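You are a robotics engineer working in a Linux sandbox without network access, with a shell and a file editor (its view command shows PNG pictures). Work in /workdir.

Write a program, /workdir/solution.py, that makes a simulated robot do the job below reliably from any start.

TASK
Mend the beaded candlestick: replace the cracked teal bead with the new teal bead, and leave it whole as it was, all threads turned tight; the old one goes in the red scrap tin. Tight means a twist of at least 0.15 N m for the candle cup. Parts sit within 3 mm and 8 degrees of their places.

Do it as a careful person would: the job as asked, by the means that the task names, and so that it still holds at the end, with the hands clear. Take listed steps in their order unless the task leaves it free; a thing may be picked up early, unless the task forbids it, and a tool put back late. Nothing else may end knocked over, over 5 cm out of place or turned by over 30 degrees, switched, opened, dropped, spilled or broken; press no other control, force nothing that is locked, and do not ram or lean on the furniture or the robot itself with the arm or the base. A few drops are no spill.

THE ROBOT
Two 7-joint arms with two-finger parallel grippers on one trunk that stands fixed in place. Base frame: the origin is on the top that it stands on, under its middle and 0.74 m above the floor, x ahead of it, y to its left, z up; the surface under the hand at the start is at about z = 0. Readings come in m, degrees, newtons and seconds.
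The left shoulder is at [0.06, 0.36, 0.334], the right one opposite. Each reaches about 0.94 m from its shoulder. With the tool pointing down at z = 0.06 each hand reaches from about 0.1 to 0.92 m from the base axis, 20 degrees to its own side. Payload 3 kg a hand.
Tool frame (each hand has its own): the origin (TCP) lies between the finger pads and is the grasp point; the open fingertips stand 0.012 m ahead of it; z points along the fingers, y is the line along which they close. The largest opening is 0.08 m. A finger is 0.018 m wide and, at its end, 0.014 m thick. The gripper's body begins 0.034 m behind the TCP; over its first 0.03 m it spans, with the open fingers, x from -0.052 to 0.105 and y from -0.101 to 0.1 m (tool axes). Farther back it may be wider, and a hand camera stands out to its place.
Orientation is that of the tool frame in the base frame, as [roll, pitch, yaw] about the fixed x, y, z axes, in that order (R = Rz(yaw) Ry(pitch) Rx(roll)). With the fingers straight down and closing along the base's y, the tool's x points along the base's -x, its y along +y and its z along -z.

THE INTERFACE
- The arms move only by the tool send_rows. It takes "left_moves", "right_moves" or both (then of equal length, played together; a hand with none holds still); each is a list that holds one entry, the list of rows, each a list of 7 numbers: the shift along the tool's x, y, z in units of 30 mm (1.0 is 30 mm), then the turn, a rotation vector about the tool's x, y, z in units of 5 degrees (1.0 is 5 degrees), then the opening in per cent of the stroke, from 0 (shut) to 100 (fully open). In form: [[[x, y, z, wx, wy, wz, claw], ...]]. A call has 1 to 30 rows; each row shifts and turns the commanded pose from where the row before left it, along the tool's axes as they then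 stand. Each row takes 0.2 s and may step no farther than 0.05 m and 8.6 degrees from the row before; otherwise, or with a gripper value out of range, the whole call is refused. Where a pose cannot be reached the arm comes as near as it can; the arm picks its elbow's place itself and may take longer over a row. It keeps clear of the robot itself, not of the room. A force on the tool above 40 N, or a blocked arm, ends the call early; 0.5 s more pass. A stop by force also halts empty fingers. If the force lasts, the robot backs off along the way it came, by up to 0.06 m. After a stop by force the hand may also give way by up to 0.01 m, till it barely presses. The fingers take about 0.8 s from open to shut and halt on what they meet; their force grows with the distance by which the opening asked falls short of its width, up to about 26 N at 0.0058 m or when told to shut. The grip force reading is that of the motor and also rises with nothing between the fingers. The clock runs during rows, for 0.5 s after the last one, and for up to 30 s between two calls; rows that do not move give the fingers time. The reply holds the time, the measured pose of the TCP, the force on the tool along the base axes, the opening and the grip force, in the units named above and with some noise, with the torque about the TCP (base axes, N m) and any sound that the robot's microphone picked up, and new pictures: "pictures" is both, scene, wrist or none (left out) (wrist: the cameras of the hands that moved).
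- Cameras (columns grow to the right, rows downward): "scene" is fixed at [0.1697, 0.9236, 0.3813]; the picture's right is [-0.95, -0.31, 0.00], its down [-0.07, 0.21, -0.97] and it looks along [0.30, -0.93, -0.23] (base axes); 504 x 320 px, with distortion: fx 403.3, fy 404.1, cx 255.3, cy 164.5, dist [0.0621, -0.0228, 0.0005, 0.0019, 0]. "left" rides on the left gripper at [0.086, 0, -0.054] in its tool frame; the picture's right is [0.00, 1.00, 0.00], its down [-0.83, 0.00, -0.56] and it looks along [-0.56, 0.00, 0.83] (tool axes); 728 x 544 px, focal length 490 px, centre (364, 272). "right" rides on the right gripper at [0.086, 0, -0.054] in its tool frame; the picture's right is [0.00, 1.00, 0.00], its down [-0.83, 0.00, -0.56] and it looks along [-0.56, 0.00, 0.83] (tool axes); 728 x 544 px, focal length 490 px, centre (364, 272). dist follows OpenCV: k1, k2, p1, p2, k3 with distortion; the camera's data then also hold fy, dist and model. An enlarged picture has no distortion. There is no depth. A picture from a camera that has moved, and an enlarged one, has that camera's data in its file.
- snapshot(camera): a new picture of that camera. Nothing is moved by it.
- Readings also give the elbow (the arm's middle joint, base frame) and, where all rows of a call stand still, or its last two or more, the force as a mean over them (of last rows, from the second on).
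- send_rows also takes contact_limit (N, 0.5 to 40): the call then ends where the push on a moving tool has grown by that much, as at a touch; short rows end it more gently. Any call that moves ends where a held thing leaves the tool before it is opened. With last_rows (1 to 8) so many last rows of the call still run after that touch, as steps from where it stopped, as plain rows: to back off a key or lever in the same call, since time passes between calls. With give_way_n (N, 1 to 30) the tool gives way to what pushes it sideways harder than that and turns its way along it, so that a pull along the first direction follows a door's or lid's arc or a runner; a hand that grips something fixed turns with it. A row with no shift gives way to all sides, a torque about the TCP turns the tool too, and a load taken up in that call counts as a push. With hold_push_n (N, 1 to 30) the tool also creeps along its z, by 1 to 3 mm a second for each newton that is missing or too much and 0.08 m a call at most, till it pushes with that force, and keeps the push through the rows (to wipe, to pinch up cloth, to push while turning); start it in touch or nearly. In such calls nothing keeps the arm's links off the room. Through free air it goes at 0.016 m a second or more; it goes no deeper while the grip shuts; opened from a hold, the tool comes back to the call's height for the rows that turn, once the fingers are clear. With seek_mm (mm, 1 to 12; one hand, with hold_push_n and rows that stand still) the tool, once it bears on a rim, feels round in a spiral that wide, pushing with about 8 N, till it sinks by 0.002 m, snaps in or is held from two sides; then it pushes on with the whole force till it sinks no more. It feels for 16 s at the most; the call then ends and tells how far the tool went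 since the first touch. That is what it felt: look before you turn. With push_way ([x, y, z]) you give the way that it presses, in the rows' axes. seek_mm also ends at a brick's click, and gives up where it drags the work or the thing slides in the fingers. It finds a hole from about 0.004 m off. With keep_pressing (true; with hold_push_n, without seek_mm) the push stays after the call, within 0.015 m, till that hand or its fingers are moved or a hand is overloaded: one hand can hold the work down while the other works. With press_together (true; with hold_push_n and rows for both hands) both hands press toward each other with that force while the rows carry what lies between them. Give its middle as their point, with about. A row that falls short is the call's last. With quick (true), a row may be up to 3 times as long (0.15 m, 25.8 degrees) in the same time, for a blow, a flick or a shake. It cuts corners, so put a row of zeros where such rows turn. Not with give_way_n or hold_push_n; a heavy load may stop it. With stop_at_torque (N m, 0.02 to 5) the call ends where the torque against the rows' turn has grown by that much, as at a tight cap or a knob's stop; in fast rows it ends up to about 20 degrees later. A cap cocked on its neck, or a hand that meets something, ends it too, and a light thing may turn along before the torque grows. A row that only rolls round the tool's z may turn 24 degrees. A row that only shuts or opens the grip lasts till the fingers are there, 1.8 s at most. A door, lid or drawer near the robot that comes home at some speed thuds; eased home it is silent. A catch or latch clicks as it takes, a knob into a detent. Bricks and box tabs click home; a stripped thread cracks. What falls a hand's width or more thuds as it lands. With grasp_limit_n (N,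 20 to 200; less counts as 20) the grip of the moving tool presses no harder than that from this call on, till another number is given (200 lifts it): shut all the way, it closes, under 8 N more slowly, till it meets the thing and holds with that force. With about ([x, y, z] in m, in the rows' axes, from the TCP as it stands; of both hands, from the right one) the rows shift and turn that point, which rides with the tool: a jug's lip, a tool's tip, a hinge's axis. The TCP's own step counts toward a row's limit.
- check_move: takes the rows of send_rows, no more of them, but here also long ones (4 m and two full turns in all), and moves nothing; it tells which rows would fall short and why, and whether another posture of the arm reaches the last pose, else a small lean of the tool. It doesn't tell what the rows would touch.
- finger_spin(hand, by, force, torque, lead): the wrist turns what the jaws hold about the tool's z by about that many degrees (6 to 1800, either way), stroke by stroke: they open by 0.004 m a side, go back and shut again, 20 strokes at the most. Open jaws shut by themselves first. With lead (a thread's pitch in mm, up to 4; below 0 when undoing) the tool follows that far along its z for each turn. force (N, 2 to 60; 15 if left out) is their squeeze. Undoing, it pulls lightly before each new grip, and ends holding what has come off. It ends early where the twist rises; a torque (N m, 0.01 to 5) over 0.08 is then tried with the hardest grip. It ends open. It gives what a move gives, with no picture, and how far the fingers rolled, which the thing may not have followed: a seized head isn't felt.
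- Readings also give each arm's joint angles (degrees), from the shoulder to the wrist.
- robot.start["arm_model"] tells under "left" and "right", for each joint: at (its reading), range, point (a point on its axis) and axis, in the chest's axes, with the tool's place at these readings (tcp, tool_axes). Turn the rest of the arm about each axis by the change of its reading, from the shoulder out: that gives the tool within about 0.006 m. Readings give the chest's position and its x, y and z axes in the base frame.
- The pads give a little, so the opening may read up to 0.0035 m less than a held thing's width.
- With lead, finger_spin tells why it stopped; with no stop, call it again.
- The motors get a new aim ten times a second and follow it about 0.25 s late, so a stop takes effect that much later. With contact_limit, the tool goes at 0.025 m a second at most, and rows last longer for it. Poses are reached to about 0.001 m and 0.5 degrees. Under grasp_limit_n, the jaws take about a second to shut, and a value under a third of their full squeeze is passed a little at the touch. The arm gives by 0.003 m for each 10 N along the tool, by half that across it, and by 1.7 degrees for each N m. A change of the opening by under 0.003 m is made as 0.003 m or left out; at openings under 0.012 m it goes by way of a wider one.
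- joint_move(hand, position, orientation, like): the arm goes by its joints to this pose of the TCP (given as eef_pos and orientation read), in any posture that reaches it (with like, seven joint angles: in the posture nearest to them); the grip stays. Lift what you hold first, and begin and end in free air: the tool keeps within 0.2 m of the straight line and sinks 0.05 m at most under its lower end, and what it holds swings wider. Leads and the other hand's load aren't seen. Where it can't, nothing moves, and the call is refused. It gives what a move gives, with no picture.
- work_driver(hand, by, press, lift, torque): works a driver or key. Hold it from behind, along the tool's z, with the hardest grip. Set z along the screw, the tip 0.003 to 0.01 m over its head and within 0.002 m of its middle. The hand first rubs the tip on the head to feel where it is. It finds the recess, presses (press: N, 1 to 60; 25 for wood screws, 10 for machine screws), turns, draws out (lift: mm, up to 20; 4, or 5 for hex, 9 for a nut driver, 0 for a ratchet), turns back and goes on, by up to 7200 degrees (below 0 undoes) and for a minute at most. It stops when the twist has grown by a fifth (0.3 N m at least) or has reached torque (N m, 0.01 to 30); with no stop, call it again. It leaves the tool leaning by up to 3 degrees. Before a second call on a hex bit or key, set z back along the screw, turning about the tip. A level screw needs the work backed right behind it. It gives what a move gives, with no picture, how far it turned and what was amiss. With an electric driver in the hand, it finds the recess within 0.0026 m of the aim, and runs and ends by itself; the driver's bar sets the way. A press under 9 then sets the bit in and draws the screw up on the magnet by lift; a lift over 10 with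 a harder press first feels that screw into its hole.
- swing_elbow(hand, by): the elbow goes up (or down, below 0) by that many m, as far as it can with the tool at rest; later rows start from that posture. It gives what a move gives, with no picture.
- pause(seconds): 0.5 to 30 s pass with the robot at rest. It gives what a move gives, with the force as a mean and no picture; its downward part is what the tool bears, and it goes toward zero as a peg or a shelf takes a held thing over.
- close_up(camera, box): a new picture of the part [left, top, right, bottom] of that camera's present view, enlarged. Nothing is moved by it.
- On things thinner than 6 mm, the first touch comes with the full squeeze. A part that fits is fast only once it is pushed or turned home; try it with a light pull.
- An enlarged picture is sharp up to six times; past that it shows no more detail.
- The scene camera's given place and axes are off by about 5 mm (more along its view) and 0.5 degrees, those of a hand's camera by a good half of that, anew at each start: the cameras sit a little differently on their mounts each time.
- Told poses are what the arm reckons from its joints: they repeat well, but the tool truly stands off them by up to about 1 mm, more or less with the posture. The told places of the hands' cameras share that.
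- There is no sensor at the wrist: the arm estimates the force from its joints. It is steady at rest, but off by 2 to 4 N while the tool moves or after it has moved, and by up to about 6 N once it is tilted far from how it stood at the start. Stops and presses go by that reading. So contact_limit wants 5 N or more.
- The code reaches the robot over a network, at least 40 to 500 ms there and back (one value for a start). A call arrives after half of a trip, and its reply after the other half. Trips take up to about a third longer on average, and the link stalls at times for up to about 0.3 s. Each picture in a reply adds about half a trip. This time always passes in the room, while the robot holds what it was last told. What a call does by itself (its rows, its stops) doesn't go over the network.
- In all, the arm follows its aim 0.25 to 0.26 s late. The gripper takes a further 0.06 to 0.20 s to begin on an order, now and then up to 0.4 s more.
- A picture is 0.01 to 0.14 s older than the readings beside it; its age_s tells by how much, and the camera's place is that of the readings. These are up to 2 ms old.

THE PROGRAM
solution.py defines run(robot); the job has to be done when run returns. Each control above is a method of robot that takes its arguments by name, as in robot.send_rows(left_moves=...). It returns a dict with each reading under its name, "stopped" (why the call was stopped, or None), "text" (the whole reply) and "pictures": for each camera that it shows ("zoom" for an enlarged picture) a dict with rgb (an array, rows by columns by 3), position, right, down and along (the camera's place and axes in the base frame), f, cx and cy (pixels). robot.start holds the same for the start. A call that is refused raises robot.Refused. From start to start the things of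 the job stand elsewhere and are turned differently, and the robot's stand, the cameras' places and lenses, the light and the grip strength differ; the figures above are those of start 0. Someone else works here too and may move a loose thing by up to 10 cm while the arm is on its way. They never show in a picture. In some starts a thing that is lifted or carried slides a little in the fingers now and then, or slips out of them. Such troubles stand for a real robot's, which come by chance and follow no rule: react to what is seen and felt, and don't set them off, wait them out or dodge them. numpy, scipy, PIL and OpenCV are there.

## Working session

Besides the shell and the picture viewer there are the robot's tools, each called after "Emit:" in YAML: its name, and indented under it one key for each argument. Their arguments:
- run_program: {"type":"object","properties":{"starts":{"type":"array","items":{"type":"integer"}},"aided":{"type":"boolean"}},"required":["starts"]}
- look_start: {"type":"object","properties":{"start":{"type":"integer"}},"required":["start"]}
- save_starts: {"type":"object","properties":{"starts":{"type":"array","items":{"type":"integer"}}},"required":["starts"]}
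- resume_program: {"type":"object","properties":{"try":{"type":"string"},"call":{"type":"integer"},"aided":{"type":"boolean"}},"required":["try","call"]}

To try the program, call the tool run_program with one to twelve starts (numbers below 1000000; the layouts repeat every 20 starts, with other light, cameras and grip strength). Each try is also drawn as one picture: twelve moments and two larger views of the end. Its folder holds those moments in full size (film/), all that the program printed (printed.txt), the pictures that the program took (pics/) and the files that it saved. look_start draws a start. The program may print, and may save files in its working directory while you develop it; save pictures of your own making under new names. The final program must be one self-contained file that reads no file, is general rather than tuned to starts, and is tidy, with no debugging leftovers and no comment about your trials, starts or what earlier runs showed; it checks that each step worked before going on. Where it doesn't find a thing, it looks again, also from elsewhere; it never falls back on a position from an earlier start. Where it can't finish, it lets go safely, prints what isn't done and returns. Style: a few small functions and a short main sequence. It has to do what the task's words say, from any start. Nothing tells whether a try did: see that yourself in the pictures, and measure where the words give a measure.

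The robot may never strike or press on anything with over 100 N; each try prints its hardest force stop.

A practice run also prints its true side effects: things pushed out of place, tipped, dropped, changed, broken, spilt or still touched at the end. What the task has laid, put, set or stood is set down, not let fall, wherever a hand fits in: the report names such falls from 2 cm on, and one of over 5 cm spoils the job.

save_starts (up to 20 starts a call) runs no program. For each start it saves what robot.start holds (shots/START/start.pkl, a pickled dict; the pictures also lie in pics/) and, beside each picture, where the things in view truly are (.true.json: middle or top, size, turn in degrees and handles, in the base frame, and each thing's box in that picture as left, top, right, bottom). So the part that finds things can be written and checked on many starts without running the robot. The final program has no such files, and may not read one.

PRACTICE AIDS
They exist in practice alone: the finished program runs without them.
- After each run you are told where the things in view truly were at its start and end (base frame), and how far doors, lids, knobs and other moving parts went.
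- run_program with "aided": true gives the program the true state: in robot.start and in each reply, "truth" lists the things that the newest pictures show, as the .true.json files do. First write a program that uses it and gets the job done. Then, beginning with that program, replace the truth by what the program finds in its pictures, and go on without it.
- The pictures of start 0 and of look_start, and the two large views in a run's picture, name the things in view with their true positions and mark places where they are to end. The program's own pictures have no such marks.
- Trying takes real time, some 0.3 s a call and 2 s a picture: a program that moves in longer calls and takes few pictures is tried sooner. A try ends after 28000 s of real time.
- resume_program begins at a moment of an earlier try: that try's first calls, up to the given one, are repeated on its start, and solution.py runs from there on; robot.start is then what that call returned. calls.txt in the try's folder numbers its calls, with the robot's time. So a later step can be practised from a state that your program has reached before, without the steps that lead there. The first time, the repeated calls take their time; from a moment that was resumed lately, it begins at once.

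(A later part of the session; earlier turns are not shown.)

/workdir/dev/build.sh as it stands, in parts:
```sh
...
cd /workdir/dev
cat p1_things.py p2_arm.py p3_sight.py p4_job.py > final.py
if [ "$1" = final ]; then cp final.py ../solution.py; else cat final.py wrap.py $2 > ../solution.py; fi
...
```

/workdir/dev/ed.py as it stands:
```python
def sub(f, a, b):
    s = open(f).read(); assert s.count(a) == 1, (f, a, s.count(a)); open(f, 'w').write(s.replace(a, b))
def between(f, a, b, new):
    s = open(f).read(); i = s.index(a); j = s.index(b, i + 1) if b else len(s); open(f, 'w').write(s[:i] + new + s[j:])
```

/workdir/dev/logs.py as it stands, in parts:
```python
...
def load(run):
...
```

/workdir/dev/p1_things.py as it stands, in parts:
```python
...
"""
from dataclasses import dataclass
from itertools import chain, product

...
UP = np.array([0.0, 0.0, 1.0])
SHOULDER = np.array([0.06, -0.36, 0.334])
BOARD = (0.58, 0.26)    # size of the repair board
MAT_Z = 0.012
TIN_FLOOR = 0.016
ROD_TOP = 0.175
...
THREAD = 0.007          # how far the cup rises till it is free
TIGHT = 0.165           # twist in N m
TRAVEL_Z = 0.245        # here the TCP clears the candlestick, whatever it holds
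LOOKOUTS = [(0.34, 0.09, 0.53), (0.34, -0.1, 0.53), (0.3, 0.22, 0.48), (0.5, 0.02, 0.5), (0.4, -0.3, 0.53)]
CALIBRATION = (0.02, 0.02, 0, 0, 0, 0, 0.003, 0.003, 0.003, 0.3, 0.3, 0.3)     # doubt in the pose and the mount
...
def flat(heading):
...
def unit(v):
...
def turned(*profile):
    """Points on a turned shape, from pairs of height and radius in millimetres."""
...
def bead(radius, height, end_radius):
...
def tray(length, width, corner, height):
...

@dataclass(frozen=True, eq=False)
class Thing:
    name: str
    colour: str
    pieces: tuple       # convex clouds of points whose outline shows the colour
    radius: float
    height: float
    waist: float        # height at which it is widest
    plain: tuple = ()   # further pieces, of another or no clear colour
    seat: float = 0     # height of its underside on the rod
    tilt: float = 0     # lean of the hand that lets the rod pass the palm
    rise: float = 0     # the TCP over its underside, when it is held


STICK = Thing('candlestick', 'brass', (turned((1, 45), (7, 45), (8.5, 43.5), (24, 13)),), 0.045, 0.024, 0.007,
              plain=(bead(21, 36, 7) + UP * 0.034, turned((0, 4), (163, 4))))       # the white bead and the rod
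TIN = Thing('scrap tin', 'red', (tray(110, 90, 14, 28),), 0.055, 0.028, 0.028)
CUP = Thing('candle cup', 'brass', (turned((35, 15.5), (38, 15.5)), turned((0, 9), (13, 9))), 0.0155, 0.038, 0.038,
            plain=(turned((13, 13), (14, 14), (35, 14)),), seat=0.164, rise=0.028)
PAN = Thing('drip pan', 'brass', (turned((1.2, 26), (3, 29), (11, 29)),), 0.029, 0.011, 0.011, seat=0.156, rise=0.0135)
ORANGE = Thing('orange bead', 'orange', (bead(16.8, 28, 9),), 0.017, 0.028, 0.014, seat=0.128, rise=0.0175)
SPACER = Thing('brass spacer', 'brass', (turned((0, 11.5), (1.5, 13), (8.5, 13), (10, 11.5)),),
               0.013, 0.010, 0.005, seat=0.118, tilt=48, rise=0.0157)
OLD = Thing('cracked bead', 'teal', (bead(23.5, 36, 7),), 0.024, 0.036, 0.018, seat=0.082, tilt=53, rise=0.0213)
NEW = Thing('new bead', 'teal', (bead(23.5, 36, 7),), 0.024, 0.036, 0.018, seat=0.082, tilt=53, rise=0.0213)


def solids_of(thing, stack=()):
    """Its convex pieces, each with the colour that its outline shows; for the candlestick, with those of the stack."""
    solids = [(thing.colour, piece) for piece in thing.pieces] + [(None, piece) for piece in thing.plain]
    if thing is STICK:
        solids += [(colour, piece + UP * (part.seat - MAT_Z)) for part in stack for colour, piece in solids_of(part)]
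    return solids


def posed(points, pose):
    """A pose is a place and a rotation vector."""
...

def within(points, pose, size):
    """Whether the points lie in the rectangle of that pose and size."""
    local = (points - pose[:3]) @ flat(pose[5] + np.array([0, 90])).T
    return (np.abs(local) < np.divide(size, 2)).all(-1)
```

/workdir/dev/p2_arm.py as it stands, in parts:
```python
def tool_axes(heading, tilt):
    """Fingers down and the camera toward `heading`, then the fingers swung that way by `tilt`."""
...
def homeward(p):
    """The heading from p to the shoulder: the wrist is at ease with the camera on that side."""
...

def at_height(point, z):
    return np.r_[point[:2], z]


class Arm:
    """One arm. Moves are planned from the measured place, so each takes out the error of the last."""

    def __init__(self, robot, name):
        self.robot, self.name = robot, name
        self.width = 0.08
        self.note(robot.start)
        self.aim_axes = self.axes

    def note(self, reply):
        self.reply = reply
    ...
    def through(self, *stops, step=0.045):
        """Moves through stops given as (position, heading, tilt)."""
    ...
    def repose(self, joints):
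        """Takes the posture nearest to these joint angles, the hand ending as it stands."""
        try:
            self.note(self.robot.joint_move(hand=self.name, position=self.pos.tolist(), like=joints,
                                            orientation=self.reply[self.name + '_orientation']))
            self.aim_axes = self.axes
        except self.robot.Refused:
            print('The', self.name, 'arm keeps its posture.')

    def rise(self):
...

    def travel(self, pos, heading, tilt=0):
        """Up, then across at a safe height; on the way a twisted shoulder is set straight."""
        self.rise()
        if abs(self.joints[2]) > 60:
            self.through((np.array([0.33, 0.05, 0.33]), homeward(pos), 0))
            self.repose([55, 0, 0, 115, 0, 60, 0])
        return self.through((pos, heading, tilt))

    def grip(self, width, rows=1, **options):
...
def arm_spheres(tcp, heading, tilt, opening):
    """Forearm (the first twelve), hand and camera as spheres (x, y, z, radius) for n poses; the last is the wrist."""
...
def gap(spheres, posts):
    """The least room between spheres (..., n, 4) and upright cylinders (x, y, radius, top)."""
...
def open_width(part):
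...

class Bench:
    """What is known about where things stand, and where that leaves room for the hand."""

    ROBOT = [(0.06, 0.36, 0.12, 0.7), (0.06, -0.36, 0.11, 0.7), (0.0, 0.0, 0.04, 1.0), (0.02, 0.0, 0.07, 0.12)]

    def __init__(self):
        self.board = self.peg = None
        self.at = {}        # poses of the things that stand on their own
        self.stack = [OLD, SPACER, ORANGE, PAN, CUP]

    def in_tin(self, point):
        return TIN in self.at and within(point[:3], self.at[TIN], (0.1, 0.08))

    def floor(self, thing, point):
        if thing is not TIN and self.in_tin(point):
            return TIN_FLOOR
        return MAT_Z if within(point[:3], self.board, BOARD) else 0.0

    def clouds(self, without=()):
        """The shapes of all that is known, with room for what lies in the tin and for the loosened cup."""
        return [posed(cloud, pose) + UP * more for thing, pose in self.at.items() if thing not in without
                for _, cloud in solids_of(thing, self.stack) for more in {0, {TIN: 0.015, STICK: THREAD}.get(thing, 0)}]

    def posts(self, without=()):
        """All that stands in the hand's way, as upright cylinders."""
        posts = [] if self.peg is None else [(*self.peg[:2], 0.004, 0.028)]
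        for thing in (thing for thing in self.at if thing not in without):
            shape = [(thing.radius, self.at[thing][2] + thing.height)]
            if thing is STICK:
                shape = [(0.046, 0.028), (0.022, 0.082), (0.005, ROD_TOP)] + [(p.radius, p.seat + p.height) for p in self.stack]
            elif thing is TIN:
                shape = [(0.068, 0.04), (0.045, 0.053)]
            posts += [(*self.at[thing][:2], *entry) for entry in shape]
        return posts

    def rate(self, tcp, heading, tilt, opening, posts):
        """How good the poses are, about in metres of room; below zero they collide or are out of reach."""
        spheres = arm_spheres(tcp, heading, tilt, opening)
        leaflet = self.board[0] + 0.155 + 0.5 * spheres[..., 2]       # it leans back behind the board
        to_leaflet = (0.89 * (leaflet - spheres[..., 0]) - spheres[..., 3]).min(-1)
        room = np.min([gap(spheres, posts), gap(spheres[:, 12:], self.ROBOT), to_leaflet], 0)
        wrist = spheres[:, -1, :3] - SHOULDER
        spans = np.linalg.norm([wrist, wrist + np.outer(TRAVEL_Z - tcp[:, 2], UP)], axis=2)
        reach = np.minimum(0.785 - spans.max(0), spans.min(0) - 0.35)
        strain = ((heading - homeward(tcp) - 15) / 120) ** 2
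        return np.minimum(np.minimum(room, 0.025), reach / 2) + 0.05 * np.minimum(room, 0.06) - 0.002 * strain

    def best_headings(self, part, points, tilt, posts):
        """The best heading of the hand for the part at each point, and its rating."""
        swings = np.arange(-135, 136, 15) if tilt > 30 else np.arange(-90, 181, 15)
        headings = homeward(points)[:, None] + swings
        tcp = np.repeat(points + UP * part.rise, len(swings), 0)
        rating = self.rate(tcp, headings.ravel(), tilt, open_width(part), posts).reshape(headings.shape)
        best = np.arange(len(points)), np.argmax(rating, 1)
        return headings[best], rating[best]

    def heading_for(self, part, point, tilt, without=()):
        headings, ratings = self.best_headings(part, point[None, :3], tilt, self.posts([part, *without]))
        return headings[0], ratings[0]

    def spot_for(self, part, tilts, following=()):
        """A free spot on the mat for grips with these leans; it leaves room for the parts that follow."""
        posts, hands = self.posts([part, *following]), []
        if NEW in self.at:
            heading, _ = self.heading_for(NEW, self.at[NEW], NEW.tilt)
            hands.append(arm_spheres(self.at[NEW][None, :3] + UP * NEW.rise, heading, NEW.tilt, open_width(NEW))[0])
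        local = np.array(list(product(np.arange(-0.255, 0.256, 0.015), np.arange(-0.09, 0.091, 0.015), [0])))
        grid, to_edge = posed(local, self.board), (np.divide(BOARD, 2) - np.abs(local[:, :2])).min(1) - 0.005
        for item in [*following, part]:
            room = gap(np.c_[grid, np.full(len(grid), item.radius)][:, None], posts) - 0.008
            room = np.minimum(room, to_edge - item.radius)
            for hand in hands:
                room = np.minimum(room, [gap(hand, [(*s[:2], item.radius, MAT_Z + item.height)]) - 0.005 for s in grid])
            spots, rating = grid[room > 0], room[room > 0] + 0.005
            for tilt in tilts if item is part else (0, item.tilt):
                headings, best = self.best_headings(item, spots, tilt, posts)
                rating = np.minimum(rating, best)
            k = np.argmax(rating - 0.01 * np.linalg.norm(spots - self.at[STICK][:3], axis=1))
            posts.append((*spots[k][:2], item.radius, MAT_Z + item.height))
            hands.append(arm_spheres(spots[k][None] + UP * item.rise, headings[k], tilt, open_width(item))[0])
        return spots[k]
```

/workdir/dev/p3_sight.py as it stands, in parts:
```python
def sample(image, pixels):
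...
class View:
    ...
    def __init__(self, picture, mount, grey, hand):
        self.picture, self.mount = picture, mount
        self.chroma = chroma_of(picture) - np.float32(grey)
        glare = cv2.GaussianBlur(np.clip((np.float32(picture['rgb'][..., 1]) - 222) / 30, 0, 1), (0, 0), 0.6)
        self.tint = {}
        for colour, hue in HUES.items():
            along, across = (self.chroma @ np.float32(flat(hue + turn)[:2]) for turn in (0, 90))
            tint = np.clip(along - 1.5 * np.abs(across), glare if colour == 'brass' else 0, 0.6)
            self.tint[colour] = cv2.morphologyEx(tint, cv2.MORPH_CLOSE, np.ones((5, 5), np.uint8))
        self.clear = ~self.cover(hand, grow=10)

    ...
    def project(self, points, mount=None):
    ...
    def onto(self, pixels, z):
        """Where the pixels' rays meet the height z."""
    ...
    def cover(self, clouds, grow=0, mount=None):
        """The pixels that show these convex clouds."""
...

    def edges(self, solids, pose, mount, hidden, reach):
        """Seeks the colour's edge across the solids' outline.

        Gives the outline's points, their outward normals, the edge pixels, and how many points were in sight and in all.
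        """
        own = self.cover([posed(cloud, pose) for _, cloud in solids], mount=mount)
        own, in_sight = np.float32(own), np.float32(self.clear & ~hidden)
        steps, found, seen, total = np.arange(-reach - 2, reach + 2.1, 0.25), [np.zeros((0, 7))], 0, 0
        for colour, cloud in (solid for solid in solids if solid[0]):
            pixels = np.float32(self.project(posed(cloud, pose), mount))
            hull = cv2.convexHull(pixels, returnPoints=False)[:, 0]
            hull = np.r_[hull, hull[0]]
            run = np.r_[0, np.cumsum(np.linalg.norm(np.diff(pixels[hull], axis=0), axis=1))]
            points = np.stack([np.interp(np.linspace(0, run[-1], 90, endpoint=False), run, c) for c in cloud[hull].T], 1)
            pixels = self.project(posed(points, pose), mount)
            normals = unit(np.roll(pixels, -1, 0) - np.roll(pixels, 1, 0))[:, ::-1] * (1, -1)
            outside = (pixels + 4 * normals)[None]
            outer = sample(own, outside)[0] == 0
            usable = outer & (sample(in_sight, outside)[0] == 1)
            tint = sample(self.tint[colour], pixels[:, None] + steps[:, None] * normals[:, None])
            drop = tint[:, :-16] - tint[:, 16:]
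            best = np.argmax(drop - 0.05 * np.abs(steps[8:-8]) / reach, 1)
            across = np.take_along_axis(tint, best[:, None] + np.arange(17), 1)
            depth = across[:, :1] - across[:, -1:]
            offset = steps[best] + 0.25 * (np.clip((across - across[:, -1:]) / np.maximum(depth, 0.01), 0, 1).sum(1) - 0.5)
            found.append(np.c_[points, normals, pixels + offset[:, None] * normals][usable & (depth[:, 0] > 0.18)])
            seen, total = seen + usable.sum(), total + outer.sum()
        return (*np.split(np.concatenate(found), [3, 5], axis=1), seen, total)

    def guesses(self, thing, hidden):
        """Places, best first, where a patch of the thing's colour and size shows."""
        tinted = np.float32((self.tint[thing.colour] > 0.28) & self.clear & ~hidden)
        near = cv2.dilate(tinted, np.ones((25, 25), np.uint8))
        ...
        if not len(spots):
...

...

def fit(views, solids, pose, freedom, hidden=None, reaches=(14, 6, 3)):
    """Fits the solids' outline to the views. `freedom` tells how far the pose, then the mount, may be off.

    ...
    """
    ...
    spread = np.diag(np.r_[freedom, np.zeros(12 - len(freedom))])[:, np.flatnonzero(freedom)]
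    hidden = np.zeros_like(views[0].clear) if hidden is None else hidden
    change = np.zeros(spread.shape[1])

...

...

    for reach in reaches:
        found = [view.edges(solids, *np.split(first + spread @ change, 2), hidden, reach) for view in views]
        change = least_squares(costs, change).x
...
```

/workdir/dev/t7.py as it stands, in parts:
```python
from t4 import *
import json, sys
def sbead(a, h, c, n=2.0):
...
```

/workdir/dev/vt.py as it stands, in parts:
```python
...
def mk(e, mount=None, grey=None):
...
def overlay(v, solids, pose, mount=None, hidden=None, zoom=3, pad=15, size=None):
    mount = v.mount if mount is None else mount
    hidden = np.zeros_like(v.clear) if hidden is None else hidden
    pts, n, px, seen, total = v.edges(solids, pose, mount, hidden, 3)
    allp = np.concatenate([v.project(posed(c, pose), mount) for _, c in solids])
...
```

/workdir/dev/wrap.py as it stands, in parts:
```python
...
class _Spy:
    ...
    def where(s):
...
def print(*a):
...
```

View /workdir/pics/sheet.png

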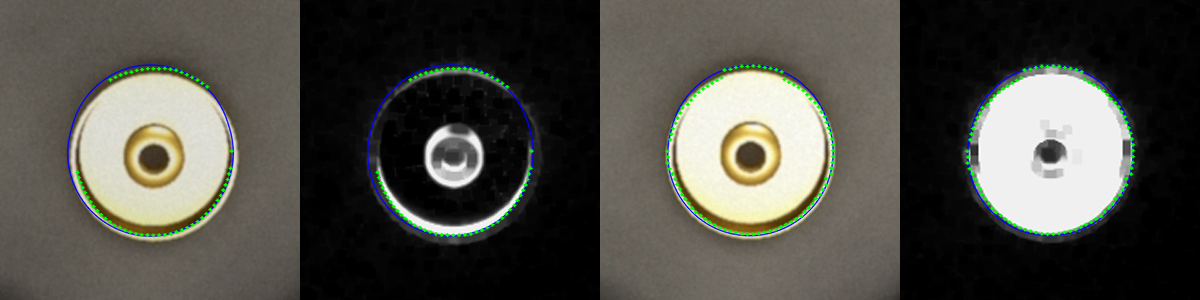

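```bash
cd /workdir/dev; mkdir -p old; cp p?_*.py old/; python3 - <<'EOF'
from ed import *
f = 'p1_things.py'
sub(f, "(0.5, 0.02, 0.5), (0.4, -0.3, 0.53)]", "(0.26, -0.02, 0.5), (0.32, -0.28, 0.53)]")
between(f, '@dataclass', 'def solids_of', '''@dataclass(frozen=True, eq=False)
class Thing:
    name: str
    colour: str
    pieces: tuple       # convex clouds of points whose outline shows the colour
    radius: float
    height: float
    waist: float        # height at which it is sought and held
    plain: tuple = ()   # further pieces, of another or no clear colour
    seat: float = 0     # height of its underside on the rod
    tilt: float = 0     # lean of the hand that lets the rod pass the palm


STICK = Thing('candlestick', 'brass', (turned((1, 45), (7, 45), (8.5, 43.5), (24, 13)),), 0.045, 0.024, 0.007,
              plain=(bead(21, 36, 7) + UP * 0.034, turned((0, 4), (163, 4))))       # the white bead and the rod
TIN = Thing('scrap tin', 'red', (tray(110, 90, 14, 28),), 0.055, 0.028, 0.028)
CUP = Thing('candle cup', 'brass', (turned((35, 15.5), (38, 15.5)), turned((0, 9), (13, 9))), 0.0155, 0.038, 0.024,
            plain=(turned((13, 13), (14, 14), (35, 14)),), seat=0.164)
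PAN = Thing('drip pan', 'brass', (turned((1.2, 26), (3, 29), (11, 29)),), 0.029, 0.011, 0.007, seat=0.156)
ORANGE = Thing('orange bead', 'orange', (bead(16.8, 28, 9),), 0.017, 0.028, 0.014, seat=0.128)
SPACER = Thing('brass spacer', 'brass', (turned((0, 11.5), (1.5, 13), (8.5, 13), (10, 11.5)),), 0.013, 0.01, 0.005,
               seat=0.118, tilt=48)
OLD = Thing('cracked bead', 'teal', (bead(23.5, 36, 7),), 0.024, 0.036, 0.0185, seat=0.082, tilt=53)
NEW = Thing('new bead', 'teal', (bead(23.5, 36, 7),), 0.024, 0.036, 0.0185, seat=0.082, tilt=53)


''')
sub(f, '''def within(points''', '''def shape_of(part, pose):
    return posed(np.concatenate(part.pieces + part.plain), pose)


def upright(point, z):
    return np.r_[point[:2], z, 0, 0, 0]


def lean_of(part, pose):
    """How far the part is from standing, and the heading toward which its top points."""
    axis = posed(UP, pose) - pose[:3]
    if axis[2] < 0 and part not in (CUP, PAN):      # the others may stand on either end
        axis = -axis
    return np.degrees(np.arccos(np.clip(axis[2], -1, 1))), np.degrees(np.arctan2(axis[1], axis[0]))


def within(points''')

f = 'p2_arm.py'
sub(f, '''def at_height(point, z):
    return np.r_[point[:2], z]
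''', '''def at_height(point, z):
    return np.r_[point[:2], z]


def finger_drop(tilt):
    """How far the fingertips reach below the TCP."""
    return 0.012 * np.cos(np.radians(tilt)) + 0.009 * abs(np.sin(np.radians(tilt)))


def grip_point(part, pose, heading, tilt):
    """Where the TCP holds the part, the fingertips staying above its lowest point."""
    point = posed(UP * part.waist, pose) - 0.004 * tool_axes(heading, tilt)[:, 2]
    return at_height(point, max(point[2], shape_of(part, pose)[:, 2].min() + finger_drop(tilt) + 0.0008))
''')
sub(f, '''        except self.robot.Refused:
            print('The', self.name, 'arm keeps its posture.')
''', '''        except self.robot.Refused:
            pass        # the posture that it has will do
''')
sub(f, '''    def travel(self, pos, heading, tilt=0):
        """Up, then across at a safe height; on the way a twisted shoulder is set straight."""
        self.rise()
        if abs(self.joints[2]) > 60:
            self.through((np.array([0.33, 0.05, 0.33]), homeward(pos), 0))
            self.repose([55, 0, 0, 115, 0, 60, 0])
        return self.through((pos, heading, tilt))
''', '''    def untwist(self):
        """Sets a twisted shoulder straight, in free air."""
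        if abs(self.joints[2]) > 60:
            self.rise()
            self.through((np.array([0.33, 0.05, 0.33]), 235, 0))
            self.repose([55, 0, 0, 115, 0, 60, 0])

    def travel(self, pos, heading, tilt=0, by_way_of=()):
        """Up, then across at a safe height."""
        self.rise()
        halfway = (self.heading + heading) / 2, (self.tilt + tilt) / 2
        return self.through(*[(point, *halfway) for point in by_way_of], (pos, heading, tilt))
''')
between(f, 'class Bench:', None, '''class Bench:
    """What is known about where things stand, and where that leaves room for the hand."""

    ROBOT = [(0.06, 0.36, 0.12, 0.7), (0.06, -0.36, 0.11, 0.7), (0.0, 0.0, 0.04, 1.0), (0.02, 0.0, 0.07, 0.12)]

    def __init__(self):
        self.board = self.peg = None
        self.at = {}        # poses of the things that stand on their own
        self.stack = [OLD, SPACER, ORANGE, PAN, CUP]
        self.shunned = []   # headings of the hand with which the present step has failed

    def in_tin(self, point):
        return TIN in self.at and within(point[..., :3], self.at[TIN], (0.1, 0.08))

    def floor(self, thing, point):
        if thing is not TIN and self.in_tin(point):
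            return TIN_FLOOR
        return MAT_Z if within(point[:3], self.board, BOARD) else 0.0

    def in_front(self, point):
        """Whether the point lies between the robot and the leaflet, whose drawings look like the parts."""
        return 0.1 < point[0] < self.board[0] + 0.19 and abs(point[1] - self.board[1]) < 0.45

    def clouds(self, without=()):
        """The shapes of all that is known, with room for what lies in the tin and for the loosened cup."""
        return [posed(cloud, pose) + UP * more for thing, pose in self.at.items() if thing not in without
                for _, cloud in solids_of(thing, self.stack) for more in {0, {TIN: 0.015, STICK: THREAD}.get(thing, 0)}]

    def posts(self, without=()):
        """All that stands in the hand's way, as upright cylinders."""
        posts = [] if self.peg is None else [(*self.peg[:2], 0.004, 0.028)]
        for thing, pose in self.at.items():
            if thing in without:
                continue
            if thing is STICK:
                shape = [(0.046, 0.021), (0.033, 0.029), (0.022, 0.082), (0.005, ROD_TOP)]
                shape += [(part.radius, part.seat + part.height) for part in self.stack]
            elif thing is TIN:
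                shape = [(0.068, 0.04), (0.045, 0.06)]
            else:
                cloud = shape_of(thing, pose)
                pose = (cloud.min(0) + cloud.max(0)) / 2
                shape = [(np.linalg.norm((cloud - pose)[:, :2], axis=1).max(), cloud[:, 2].max())]
            posts += [(*pose[:2], *entry) for entry in shape]
        return posts

    def grid(self, step, margin):
        """Points all over the mat, and how far each is from its edge."""
        half = np.divide(BOARD, 2)
        local = np.array(list(product(*[np.linspace(-h, h, int(2 * h / step) + 1) for h in half - margin], [0])))
        return posed(local, self.board), (half - np.abs(local[:, :2])).min(1)

    def rate(self, tcp, heading, tilt, opening, posts):
        """How good the poses are, about in metres of room; below zero they collide or are out of reach."""
        spheres = arm_spheres(tcp, heading, tilt, opening)
        leaflet = self.board[0] + 0.155 + 0.5 * spheres[..., 2]       # it leans back behind the board
        to_leaflet = (0.89 * (leaflet - spheres[..., 0]) - spheres[..., 3]).min(-1)
        room = np.min([gap(spheres, posts), gap(spheres[:, 12:], self.ROBOT), to_leaflet], 0)
        wrist = spheres[:, -1, :3] - SHOULDER
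        spans = np.linalg.norm([wrist, wrist + np.outer(TRAVEL_Z - tcp[:, 2], UP)], axis=2)
        reach = np.minimum(0.785 - spans.max(0), spans.min(0) - 0.35)
        strain = ((heading - homeward(tcp) - 15) / 120) ** 2
        rating = np.minimum(np.minimum(room, 0.025), reach / 2) + 0.05 * np.minimum(room, 0.06) - 0.002 * strain
        for failed in self.shunned:
            rating = np.where((np.abs(heading - failed) < 20) & (rating > 0), rating * 0.4, rating)
        return rating

    def best_headings(self, part, points, tilt, posts):
        """The best heading of the hand for the part standing at each point, and its rating."""
        swings = np.arange(-135, 136, 15) if tilt > 30 else np.arange(-90, 181, 15)
        headings = homeward(points)[:, None] + swings
        tcp = np.repeat(points + UP * grip_point(part, np.zeros(6), 0, tilt), len(swings), 0)
        rating = self.rate(tcp, headings.ravel(), tilt, open_width(part), posts).reshape(headings.shape)
        best = np.arange(len(points)), np.argmax(rating, 1)
        return headings[best], rating[best]

    def heading_for(self, part, point, tilt, without=()):
        headings, _ = self.best_headings(part, point[None, :3], tilt, self.posts([part, *without]))
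        return headings[0]

    def grip_for(self, part):
        """Heading and tilt of the hand for picking up the part, and the tilt at which it then stands upright.

        A standing part is best taken with the tilt that the rod asks for, a fallen one so that it can be stood up.
        """
        pose, posts = self.at[part], self.posts([part])
        lean, toward = lean_of(part, pose)
        home, options = homeward(pose), []
        if self.floor(part, pose) < MAT_Z:
            posts += [(*point[:2], 0.01, MAT_Z) for point in self.grid(0.015, 0.008)[0] if np.linalg.norm(point - pose[:3]) < 0.15]
        for tilt in (part.tilt, 0, 25, -15, -25, 50):
            lowest, highest = (-135, 135) if tilt > 30 else (-95, 200)
            ways = [(home + swing, 0) for swing in range(lowest, highest + 1, 15)]
            if lean > STANDING:
                ways = [(home + np.clip((toward + turn - home + 128) % 360 - 128, lowest, highest), way)
                        for turn, way in ((0, 1), (180, -1))] + [(heading, 0) for heading, _ in ways if part in BEADS]
            for heading, way in ways:
                if way and abs((heading - toward + 90 * way - 90 + 180) % 360 - 180) > 25:
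                    continue
                rating = self.rate(grip_point(part, pose, heading, tilt)[None], heading, tilt, open_width(part), posts)[0]
                standing = np.clip(tilt + way * lean, -30, 60)
                left = lean - abs(standing - tilt) if lean > STANDING else 20 * (tilt != part.tilt) + abs(tilt - part.tilt) / 10
                options.append((min(rating, 0.008) + 0.01 * rating - 2e-5 * max(left, 5), heading, tilt, standing))
        return max(options)[1:]

    def spot_for(self, part, tilts, following=()):
        """A free spot on the mat for grips with these tilts; it leaves room for the new bead and the parts that follow."""
        posts, hands = self.posts([part, *following]), []
        grid, to_edge = self.grid(0.015, 0.035)

        def hand_at(item, spot, tilt):
            heading = self.best_headings(item, spot[None], tilt, [post for post in posts if np.hypot(*(post[:2] - spot[:2])) > 0.005])[0][0]
            return arm_spheres(grip_point(item, upright(spot, spot[2]), heading, tilt)[None], heading, tilt, open_width(item))[0]

        if NEW in self.at:
            hands.append(hand_at(NEW, self.at[NEW][:3], NEW.tilt))
        for item in [*following, part]:
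            room = gap(np.c_[grid, np.full(len(grid), item.radius)][:, None], posts) - 0.008
            room = np.minimum(room, to_edge - 0.005 - item.radius)
            for hand in hands:
                room = np.minimum(room, [gap(hand, [(*s[:2], item.radius, MAT_Z + item.height)]) - 0.005 for s in grid])
            free = room > min(0, room.max() - 0.005)
            spots, rating = grid[free], room[free] + 0.005
            for tilt in tilts if item is part else (0, item.tilt):
                rating = np.minimum(rating, self.best_headings(item, spots, tilt, posts)[1])
            spot = spots[np.argmax(rating - 0.01 * np.linalg.norm(spots - self.at[STICK][:3], axis=1))]
            hands.append(hand_at(item, spot, item.tilt))
            posts.append((*spot[:2], item.radius, MAT_Z + item.height))
        return spot

    def round_tin(self, start, end):
        """A waypoint, where one is needed, that keeps a carried part from passing over the tin."""
        tin, way = self.at[TIN][:2], (end - start)[:2]
        along = (tin - start[:2]) @ way / max(way @ way, 1e-6)
        if not 0.1 < along < 0.9 or np.linalg.norm(start[:2] + along * way - tin) > 0.1:
            return []
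        sides = [at_height(tin + side * 0.115 * unit(way)[::-1] * (1, -1), TRAVEL_Z) for side in (-1, 1)]
        return [min(sides, key=lambda point: abs(point[0] - max(self.board[0], 0.28)))]
''')
sub('p1_things.py', '''seat=0.082, tilt=53)


''', '''seat=0.082, tilt=53)
BEADS = (ORANGE, OLD, NEW)


''')
sub('p1_things.py', "TRAVEL_Z = 0.245 ", "STANDING = 15           # a part that leans by less stands on its end\nTRAVEL_Z = 0.245 ")

f = 'p3_sight.py'
sub(f, '''        glare = cv2.GaussianBlur(np.clip((np.float32(picture['rgb'][..., 1]) - 222) / 30, 0, 1), (0, 0), 0.6)
''', '''        green = cv2.GaussianBlur(np.float32(picture['rgb'][..., 1]), (0, 0), 0.6)
        glare = np.clip((green / max(np.percentile(green, 99.8), 220) - 0.87) * 8, 0, 1)      # brass that mirrors a lamp
''')
sub(f, '''    def edges(self, solids, pose, mount, hidden, reach):''', '''    def past(self, clouds):
        """The view without what these clouds hide."""
        view = copy(self)
        view.clear = self.clear & ~self.cover(clouds, grow=2)
        return view

    def edges(self, solids, pose, mount, reach):''')
sub(f, "np.float32(self.clear & ~hidden)\n", "np.float32(self.clear)\n")
between(f, '    def guesses', 'def fit', '''    def guesses(self, thing):
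        """Places, best first, where a patch of the thing's colour and size shows."""
        tinted = np.float32((self.tint[thing.colour] > (0.5 if thing is ORANGE else 0.28)) & self.clear)
        near = cv2.dilate(tinted, np.ones((15, 15), np.uint8))
        spots = self.onto(3 * np.argwhere(near[::3, ::3])[:, ::-1], MAT_Z + thing.waist)[:30000]
        if not len(spots):
            return
        ring = flat(np.arange(0, 360, 15)) * thing.radius
        core, inner, outer = (sample(tinted, self.project(spots[:, None] + ring * size)).mean(1) for size in (0.35, 0.8, 1.3))
        score = 0.3 * core + 0.7 * inner - outer
        while score.max() > 0.2:
            around = np.linalg.norm(spots - spots[np.argmax(score)], axis=1)
            yield spots[(around < thing.radius / 2) & (score > score.max() - 0.1)].mean(0)
            score[around < thing.radius] = 0

    def board(self):
        """The middle and the turn of the grey mat, or None: the best match of its outline in a plan of the bench."""
        step, corner = 0.004, np.array([-0.1, -0.7, MAT_Z])
        plan = self.project(corner + step * np.stack([*np.mgrid[:220, :380], np.zeros((220, 380))], -1))
        grey = sample(np.float32(np.where(np.linalg.norm(self.chroma, axis=2) < 0.13, 1, -1) * self.clear), plan)
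        around, best = step * np.stack([*np.mgrid[-85:86, -85:86], np.zeros((171, 171))], -1), (0.55, None)
        for turn in np.arange(-120, -60, 1.0):
            outer, edge, inner = (within(around, np.r_[np.zeros(5), turn], np.add(BOARD, more)) for more in (0.02, 0, -0.02))
            outline = np.float32(2 * edge - outer - 1.0 * inner)
            match = cv2.filter2D(grey, -1, outline / np.abs(outline).sum(), borderType=cv2.BORDER_CONSTANT)
            if match.max() > best[0]:
                best = match.max(), np.r_[corner + step * np.r_[np.unravel_index(np.argmax(match), match.shape), 0], 0, 0, turn]
        return best[1]


''')
sub(f, "def fit(views, solids, pose, freedom, hidden=None, reaches=(14, 6, 3)):", "def fit(views, solids, pose, freedom, reaches=(14, 6, 3)):")
sub(f, "    hidden = np.zeros_like(views[0].clear) if hidden is None else hidden\n", "")
sub(f, ", 2), hidden, reach)", ", 2), reach)")
sub('p1_things.py', "from dataclasses import dataclass\nfrom itertools import chain, product", "from copy import copy\nfrom dataclasses import dataclass\nfrom itertools import chain, islice, product")
EOF
cat > t20.py <<'EOF'
from vt import *
import json
for run in sorted(glob.glob('/workdir/runs/02[356]_start*')):
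    run = run.split('/')[-1]; L = load(run); e = L[0]; v = mk(e)
    t = [t for e2 in L for t in e2['truth'] or [] if 'board' in t['name']]
    t0 = time.time(); b = v.board()
    print(run, None if b is None else np.r_[b[:2] * 1000, b[5]].round(0), t and (t[0]['centre'][:2], t[0]['yaw']), round(time.time() - t0, 2))
EOF
cat > p4_job.py <<'EOF'
EOF
sed -i 's/hidden = np.zeros_like(v.clear) if hidden is None else hidden/pass/; s/mount, hidden, 3)/mount, 3)/' vt.py
sed 's/best = match.max(), /BEST.append(match.max()); best = match.max(), /' -i p3_sight.py; sed -i 's/^import json/BEST = []/; s/round(time.time() - t0, 2))/round(time.time() - t0, 2), BEST[-1:])/' t20.py; python3 t20.py; sed -i 's/BEST.append(match.max()); //' p3_sight.py
```

```text
023_start0 None ([0.321, 0.16], -97.0) 0.66 []
023_start3 None ([0.35, 0.057], -87.0) 0.84 []
025_start1 None ([0.331, 0.011], -92.0) 0.84 []
025_start2 None ([0.329, 0.078], -97.0) 1.24 []
025_start4 None ([0.339, 0.164], -94.0) 0.68 []
025_start5 None ([0.301, 0.095], -91.0) 0.69 []
025_start6 None ([0.298, 0.181], -94.0) 0.72 []
025_start7 None ([0.348, 0.126], -91.0) 0.71 []
026_start10 None ([0.299, 0.123], -88.0) 0.7 []
026_start11 None ([0.341, 0.098], -89.0) 2.59 []
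026_start12 None ([0.254, 0.086], -91.0) 1.47 []
026_start13 None ([0.333, 0.05], -91.0) 0.81 []
026_start14 None ([0.206, 0.004], -91.0) 0.68 []
026_start15 None ([0.334, 0.091], -92.0) 0.65 []
026_start16 None ([0.325, 0.091], -98.0) 0.68 []
026_start17 None ([0.258, 0.052], -88.0) 0.65 []
026_start18 None ([0.29, 0.148], -95.0) 0.67 []
026_start5 None ([0.301, 0.095], -91.0) 0.76 []
026_start8 None ([0.361, 0.108], -89.0) 0.69 []
026_start9 None ([0.349, 0.099], -87.0) 0.68 []
```

```bash
cd /workdir/dev; ls; cat build.sh; wc -l p*.py old/*.py; cat p1_things.py
```

```text
base.py
build.sh
dbg.py
e1.py
e2.py
e3.py
e4.py
e5.py
e6.py
e7.py
e8.py
e9.py
ed.py
eye_truth.py
f.sh
final.py
job1.py
kin.py
layouts.py
logs.py
motion.py
old
p1_things.py
p2_arm.py
p3_sight.py
p4_job.py
plantest.py
reach.py
t1.py
t10.py
t11.py
t12.py
t13.py
t14.py
t15.py
t16.py
t17.py
t18.py
t19.py
t2.py
t20.py
t3.py
t4.py
t5.py
t6.py
t7.py
t8.py
t9.py
tw.py
v0.py
vt.py
wrap.py
x1.py
x2.py
x3.py
x4.py
x5.py
x6.py
#!/bin/bash
# build.sh final | debug [experiment.py]
cd /workdir/dev
cat p1_things.py p2_arm.py p3_sight.py p4_job.py > final.py
if [ "$1" = final ]; then cp final.py ../solution.py; else cat final.py wrap.py $2 > ../solution.py; fi
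python3 -c "import ast;ast.parse(open('/workdir/solution.py').read())"; wc -l final.py
  123 p1_things.py
  313 p2_arm.py
  140 p3_sight.py
    0 p4_job.py
   22 plantest.py
  105 old/p1_things.py
  240 old/p2_arm.py
  132 old/p3_sight.py
  385 old/p4_job.py
 1460 total
"""Mends the beaded candlestick with the right arm and its hand camera.

The cup is unscrewed, the parts over the cracked bead are parked on the repair board, the cracked bead is laid in
the tin, the new bead and the parked parts go back on the rod, and the cup is screwed tight.
Lengths are in metres, angles in degrees. A thing's place is the middle of its underside.
"""
from copy import copy
from dataclasses import dataclass
from itertools import chain, islice, product

import cv2
import numpy as np
from scipy.optimize import least_squares
from scipy.spatial.transform import Rotation as Rot

UP = np.array([0.0, 0.0, 1.0])
SHOULDER = np.array([0.06, -0.36, 0.334])
BOARD = (0.58, 0.26)    # size of the repair board
MAT_Z = 0.012
TIN_FLOOR = 0.016
ROD_TOP = 0.175
PITCH = 0.00125         # of the cup's thread
THREAD = 0.007          # how far the cup rises till it is free
TIGHT = 0.165           # twist in N m
STANDING = 15           # a part that leans by less stands on its end
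TRAVEL_Z = 0.245        # here the TCP clears the candlestick, whatever it holds
LOOKOUTS = [(0.34, 0.09, 0.53), (0.34, -0.1, 0.53), (0.3, 0.22, 0.48), (0.26, -0.02, 0.5), (0.32, -0.28, 0.53)]
CALIBRATION = (0.02, 0.02, 0, 0, 0, 0, 0.003, 0.003, 0.003, 0.3, 0.3, 0.3)     # doubt in the pose and the mount
REST = ((0, 0, 0), (0, 0, 0))
HUES = {'brass': 75, 'orange': 42, 'red': -4, 'teal': 188}


class Surprise(Exception):
    """Something is not as expected: look again and try anew."""


class Trouble(Exception):
    """The job cannot be finished."""


def flat(heading):
    return np.stack([np.cos(np.radians(heading)), np.sin(np.radians(heading)), 0.0 * heading], -1)


def unit(v):
    return v / np.linalg.norm(v, axis=-1, keepdims=True)


def turned(*profile):
    """Points on a turned shape, from pairs of height and radius in millimetres."""
    return np.concatenate([flat(np.arange(0, 360, 4)) * r + UP * z for z, r in profile]) / 1000


def bead(radius, height, end_radius):
    z = np.linspace(-1, 1, 25)
    return turned(*zip((z + 1) * height / 2, np.sqrt(radius ** 2 - z ** 2 * (radius ** 2 - end_radius ** 2))))


def tray(length, width, corner, height):
    rings = turned((1, corner - 3), (5, corner), (height, corner))
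    return rings + np.sign(rings) * (length / 2 - corner, width / 2 - corner, 0) / 1000


@dataclass(frozen=True, eq=False)
class Thing:
    name: str
    colour: str
    pieces: tuple       # convex clouds of points whose outline shows the colour
    radius: float
    height: float
    waist: float        # height at which it is sought and held
    plain: tuple = ()   # further pieces, of another or no clear colour
    seat: float = 0     # height of its underside on the rod
    tilt: float = 0     # lean of the hand that lets the rod pass the palm


STICK = Thing('candlestick', 'brass', (turned((1, 45), (7, 45), (8.5, 43.5), (24, 13)),), 0.045, 0.024, 0.007,
              plain=(bead(21, 36, 7) + UP * 0.034, turned((0, 4), (163, 4))))       # the white bead and the rod
TIN = Thing('scrap tin', 'red', (tray(110, 90, 14, 28),), 0.055, 0.028, 0.028)
CUP = Thing('candle cup', 'brass', (turned((35, 15.5), (38, 15.5)), turned((0, 9), (13, 9))), 0.0155, 0.038, 0.024,
            plain=(turned((13, 13), (14, 14), (35, 14)),), seat=0.164)
PAN = Thing('drip pan', 'brass', (turned((1.2, 26), (3, 29), (11, 29)),), 0.029, 0.011, 0.007, seat=0.156)
ORANGE = Thing('orange bead', 'orange', (bead(16.8, 28, 9),), 0.017, 0.028, 0.014, seat=0.128)
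SPACER = Thing('brass spacer', 'brass', (turned((0, 11.5), (1.5, 13), (8.5, 13), (10, 11.5)),), 0.013, 0.01, 0.005,
               seat=0.118, tilt=48)
OLD = Thing('cracked bead', 'teal', (bead(23.5, 36, 7),), 0.024, 0.036, 0.0185, seat=0.082, tilt=53)
NEW = Thing('new bead', 'teal', (bead(23.5, 36, 7),), 0.024, 0.036, 0.0185, seat=0.082, tilt=53)
BEADS = (ORANGE, OLD, NEW)


def solids_of(thing, stack=()):
    """Its convex pieces, each with the colour that its outline shows; for the candlestick, with those of the stack."""
    solids = [(thing.colour, piece) for piece in thing.pieces] + [(None, piece) for piece in thing.plain]
    if thing is STICK:
        solids += [(colour, piece + UP * (part.seat - MAT_Z)) for part in stack for colour, piece in solids_of(part)]
    return solids


def posed(points, pose):
    """A pose is a place and a rotation vector."""
    return points @ Rot.from_rotvec(pose[3:6], degrees=True).as_matrix().T + pose[:3]


def shape_of(part, pose):
    return posed(np.concatenate(part.pieces + part.plain), pose)


def upright(point, z):
    return np.r_[point[:2], z, 0, 0, 0]


def lean_of(part, pose):
    """How far the part is from standing, and the heading toward which its top points."""
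    axis = posed(UP, pose) - pose[:3]
    if axis[2] < 0 and part not in (CUP, PAN):      # the others may stand on either end
        axis = -axis
    return np.degrees(np.arccos(np.clip(axis[2], -1, 1))), np.degrees(np.arctan2(axis[1], axis[0]))


def within(points, pose, size):
    """Whether the points lie in the rectangle of that pose and size."""
    local = (points - pose[:3]) @ flat(pose[5] + np.array([0, 90])).T
    return (np.abs(local) < np.divide(size, 2)).all(-1)
```

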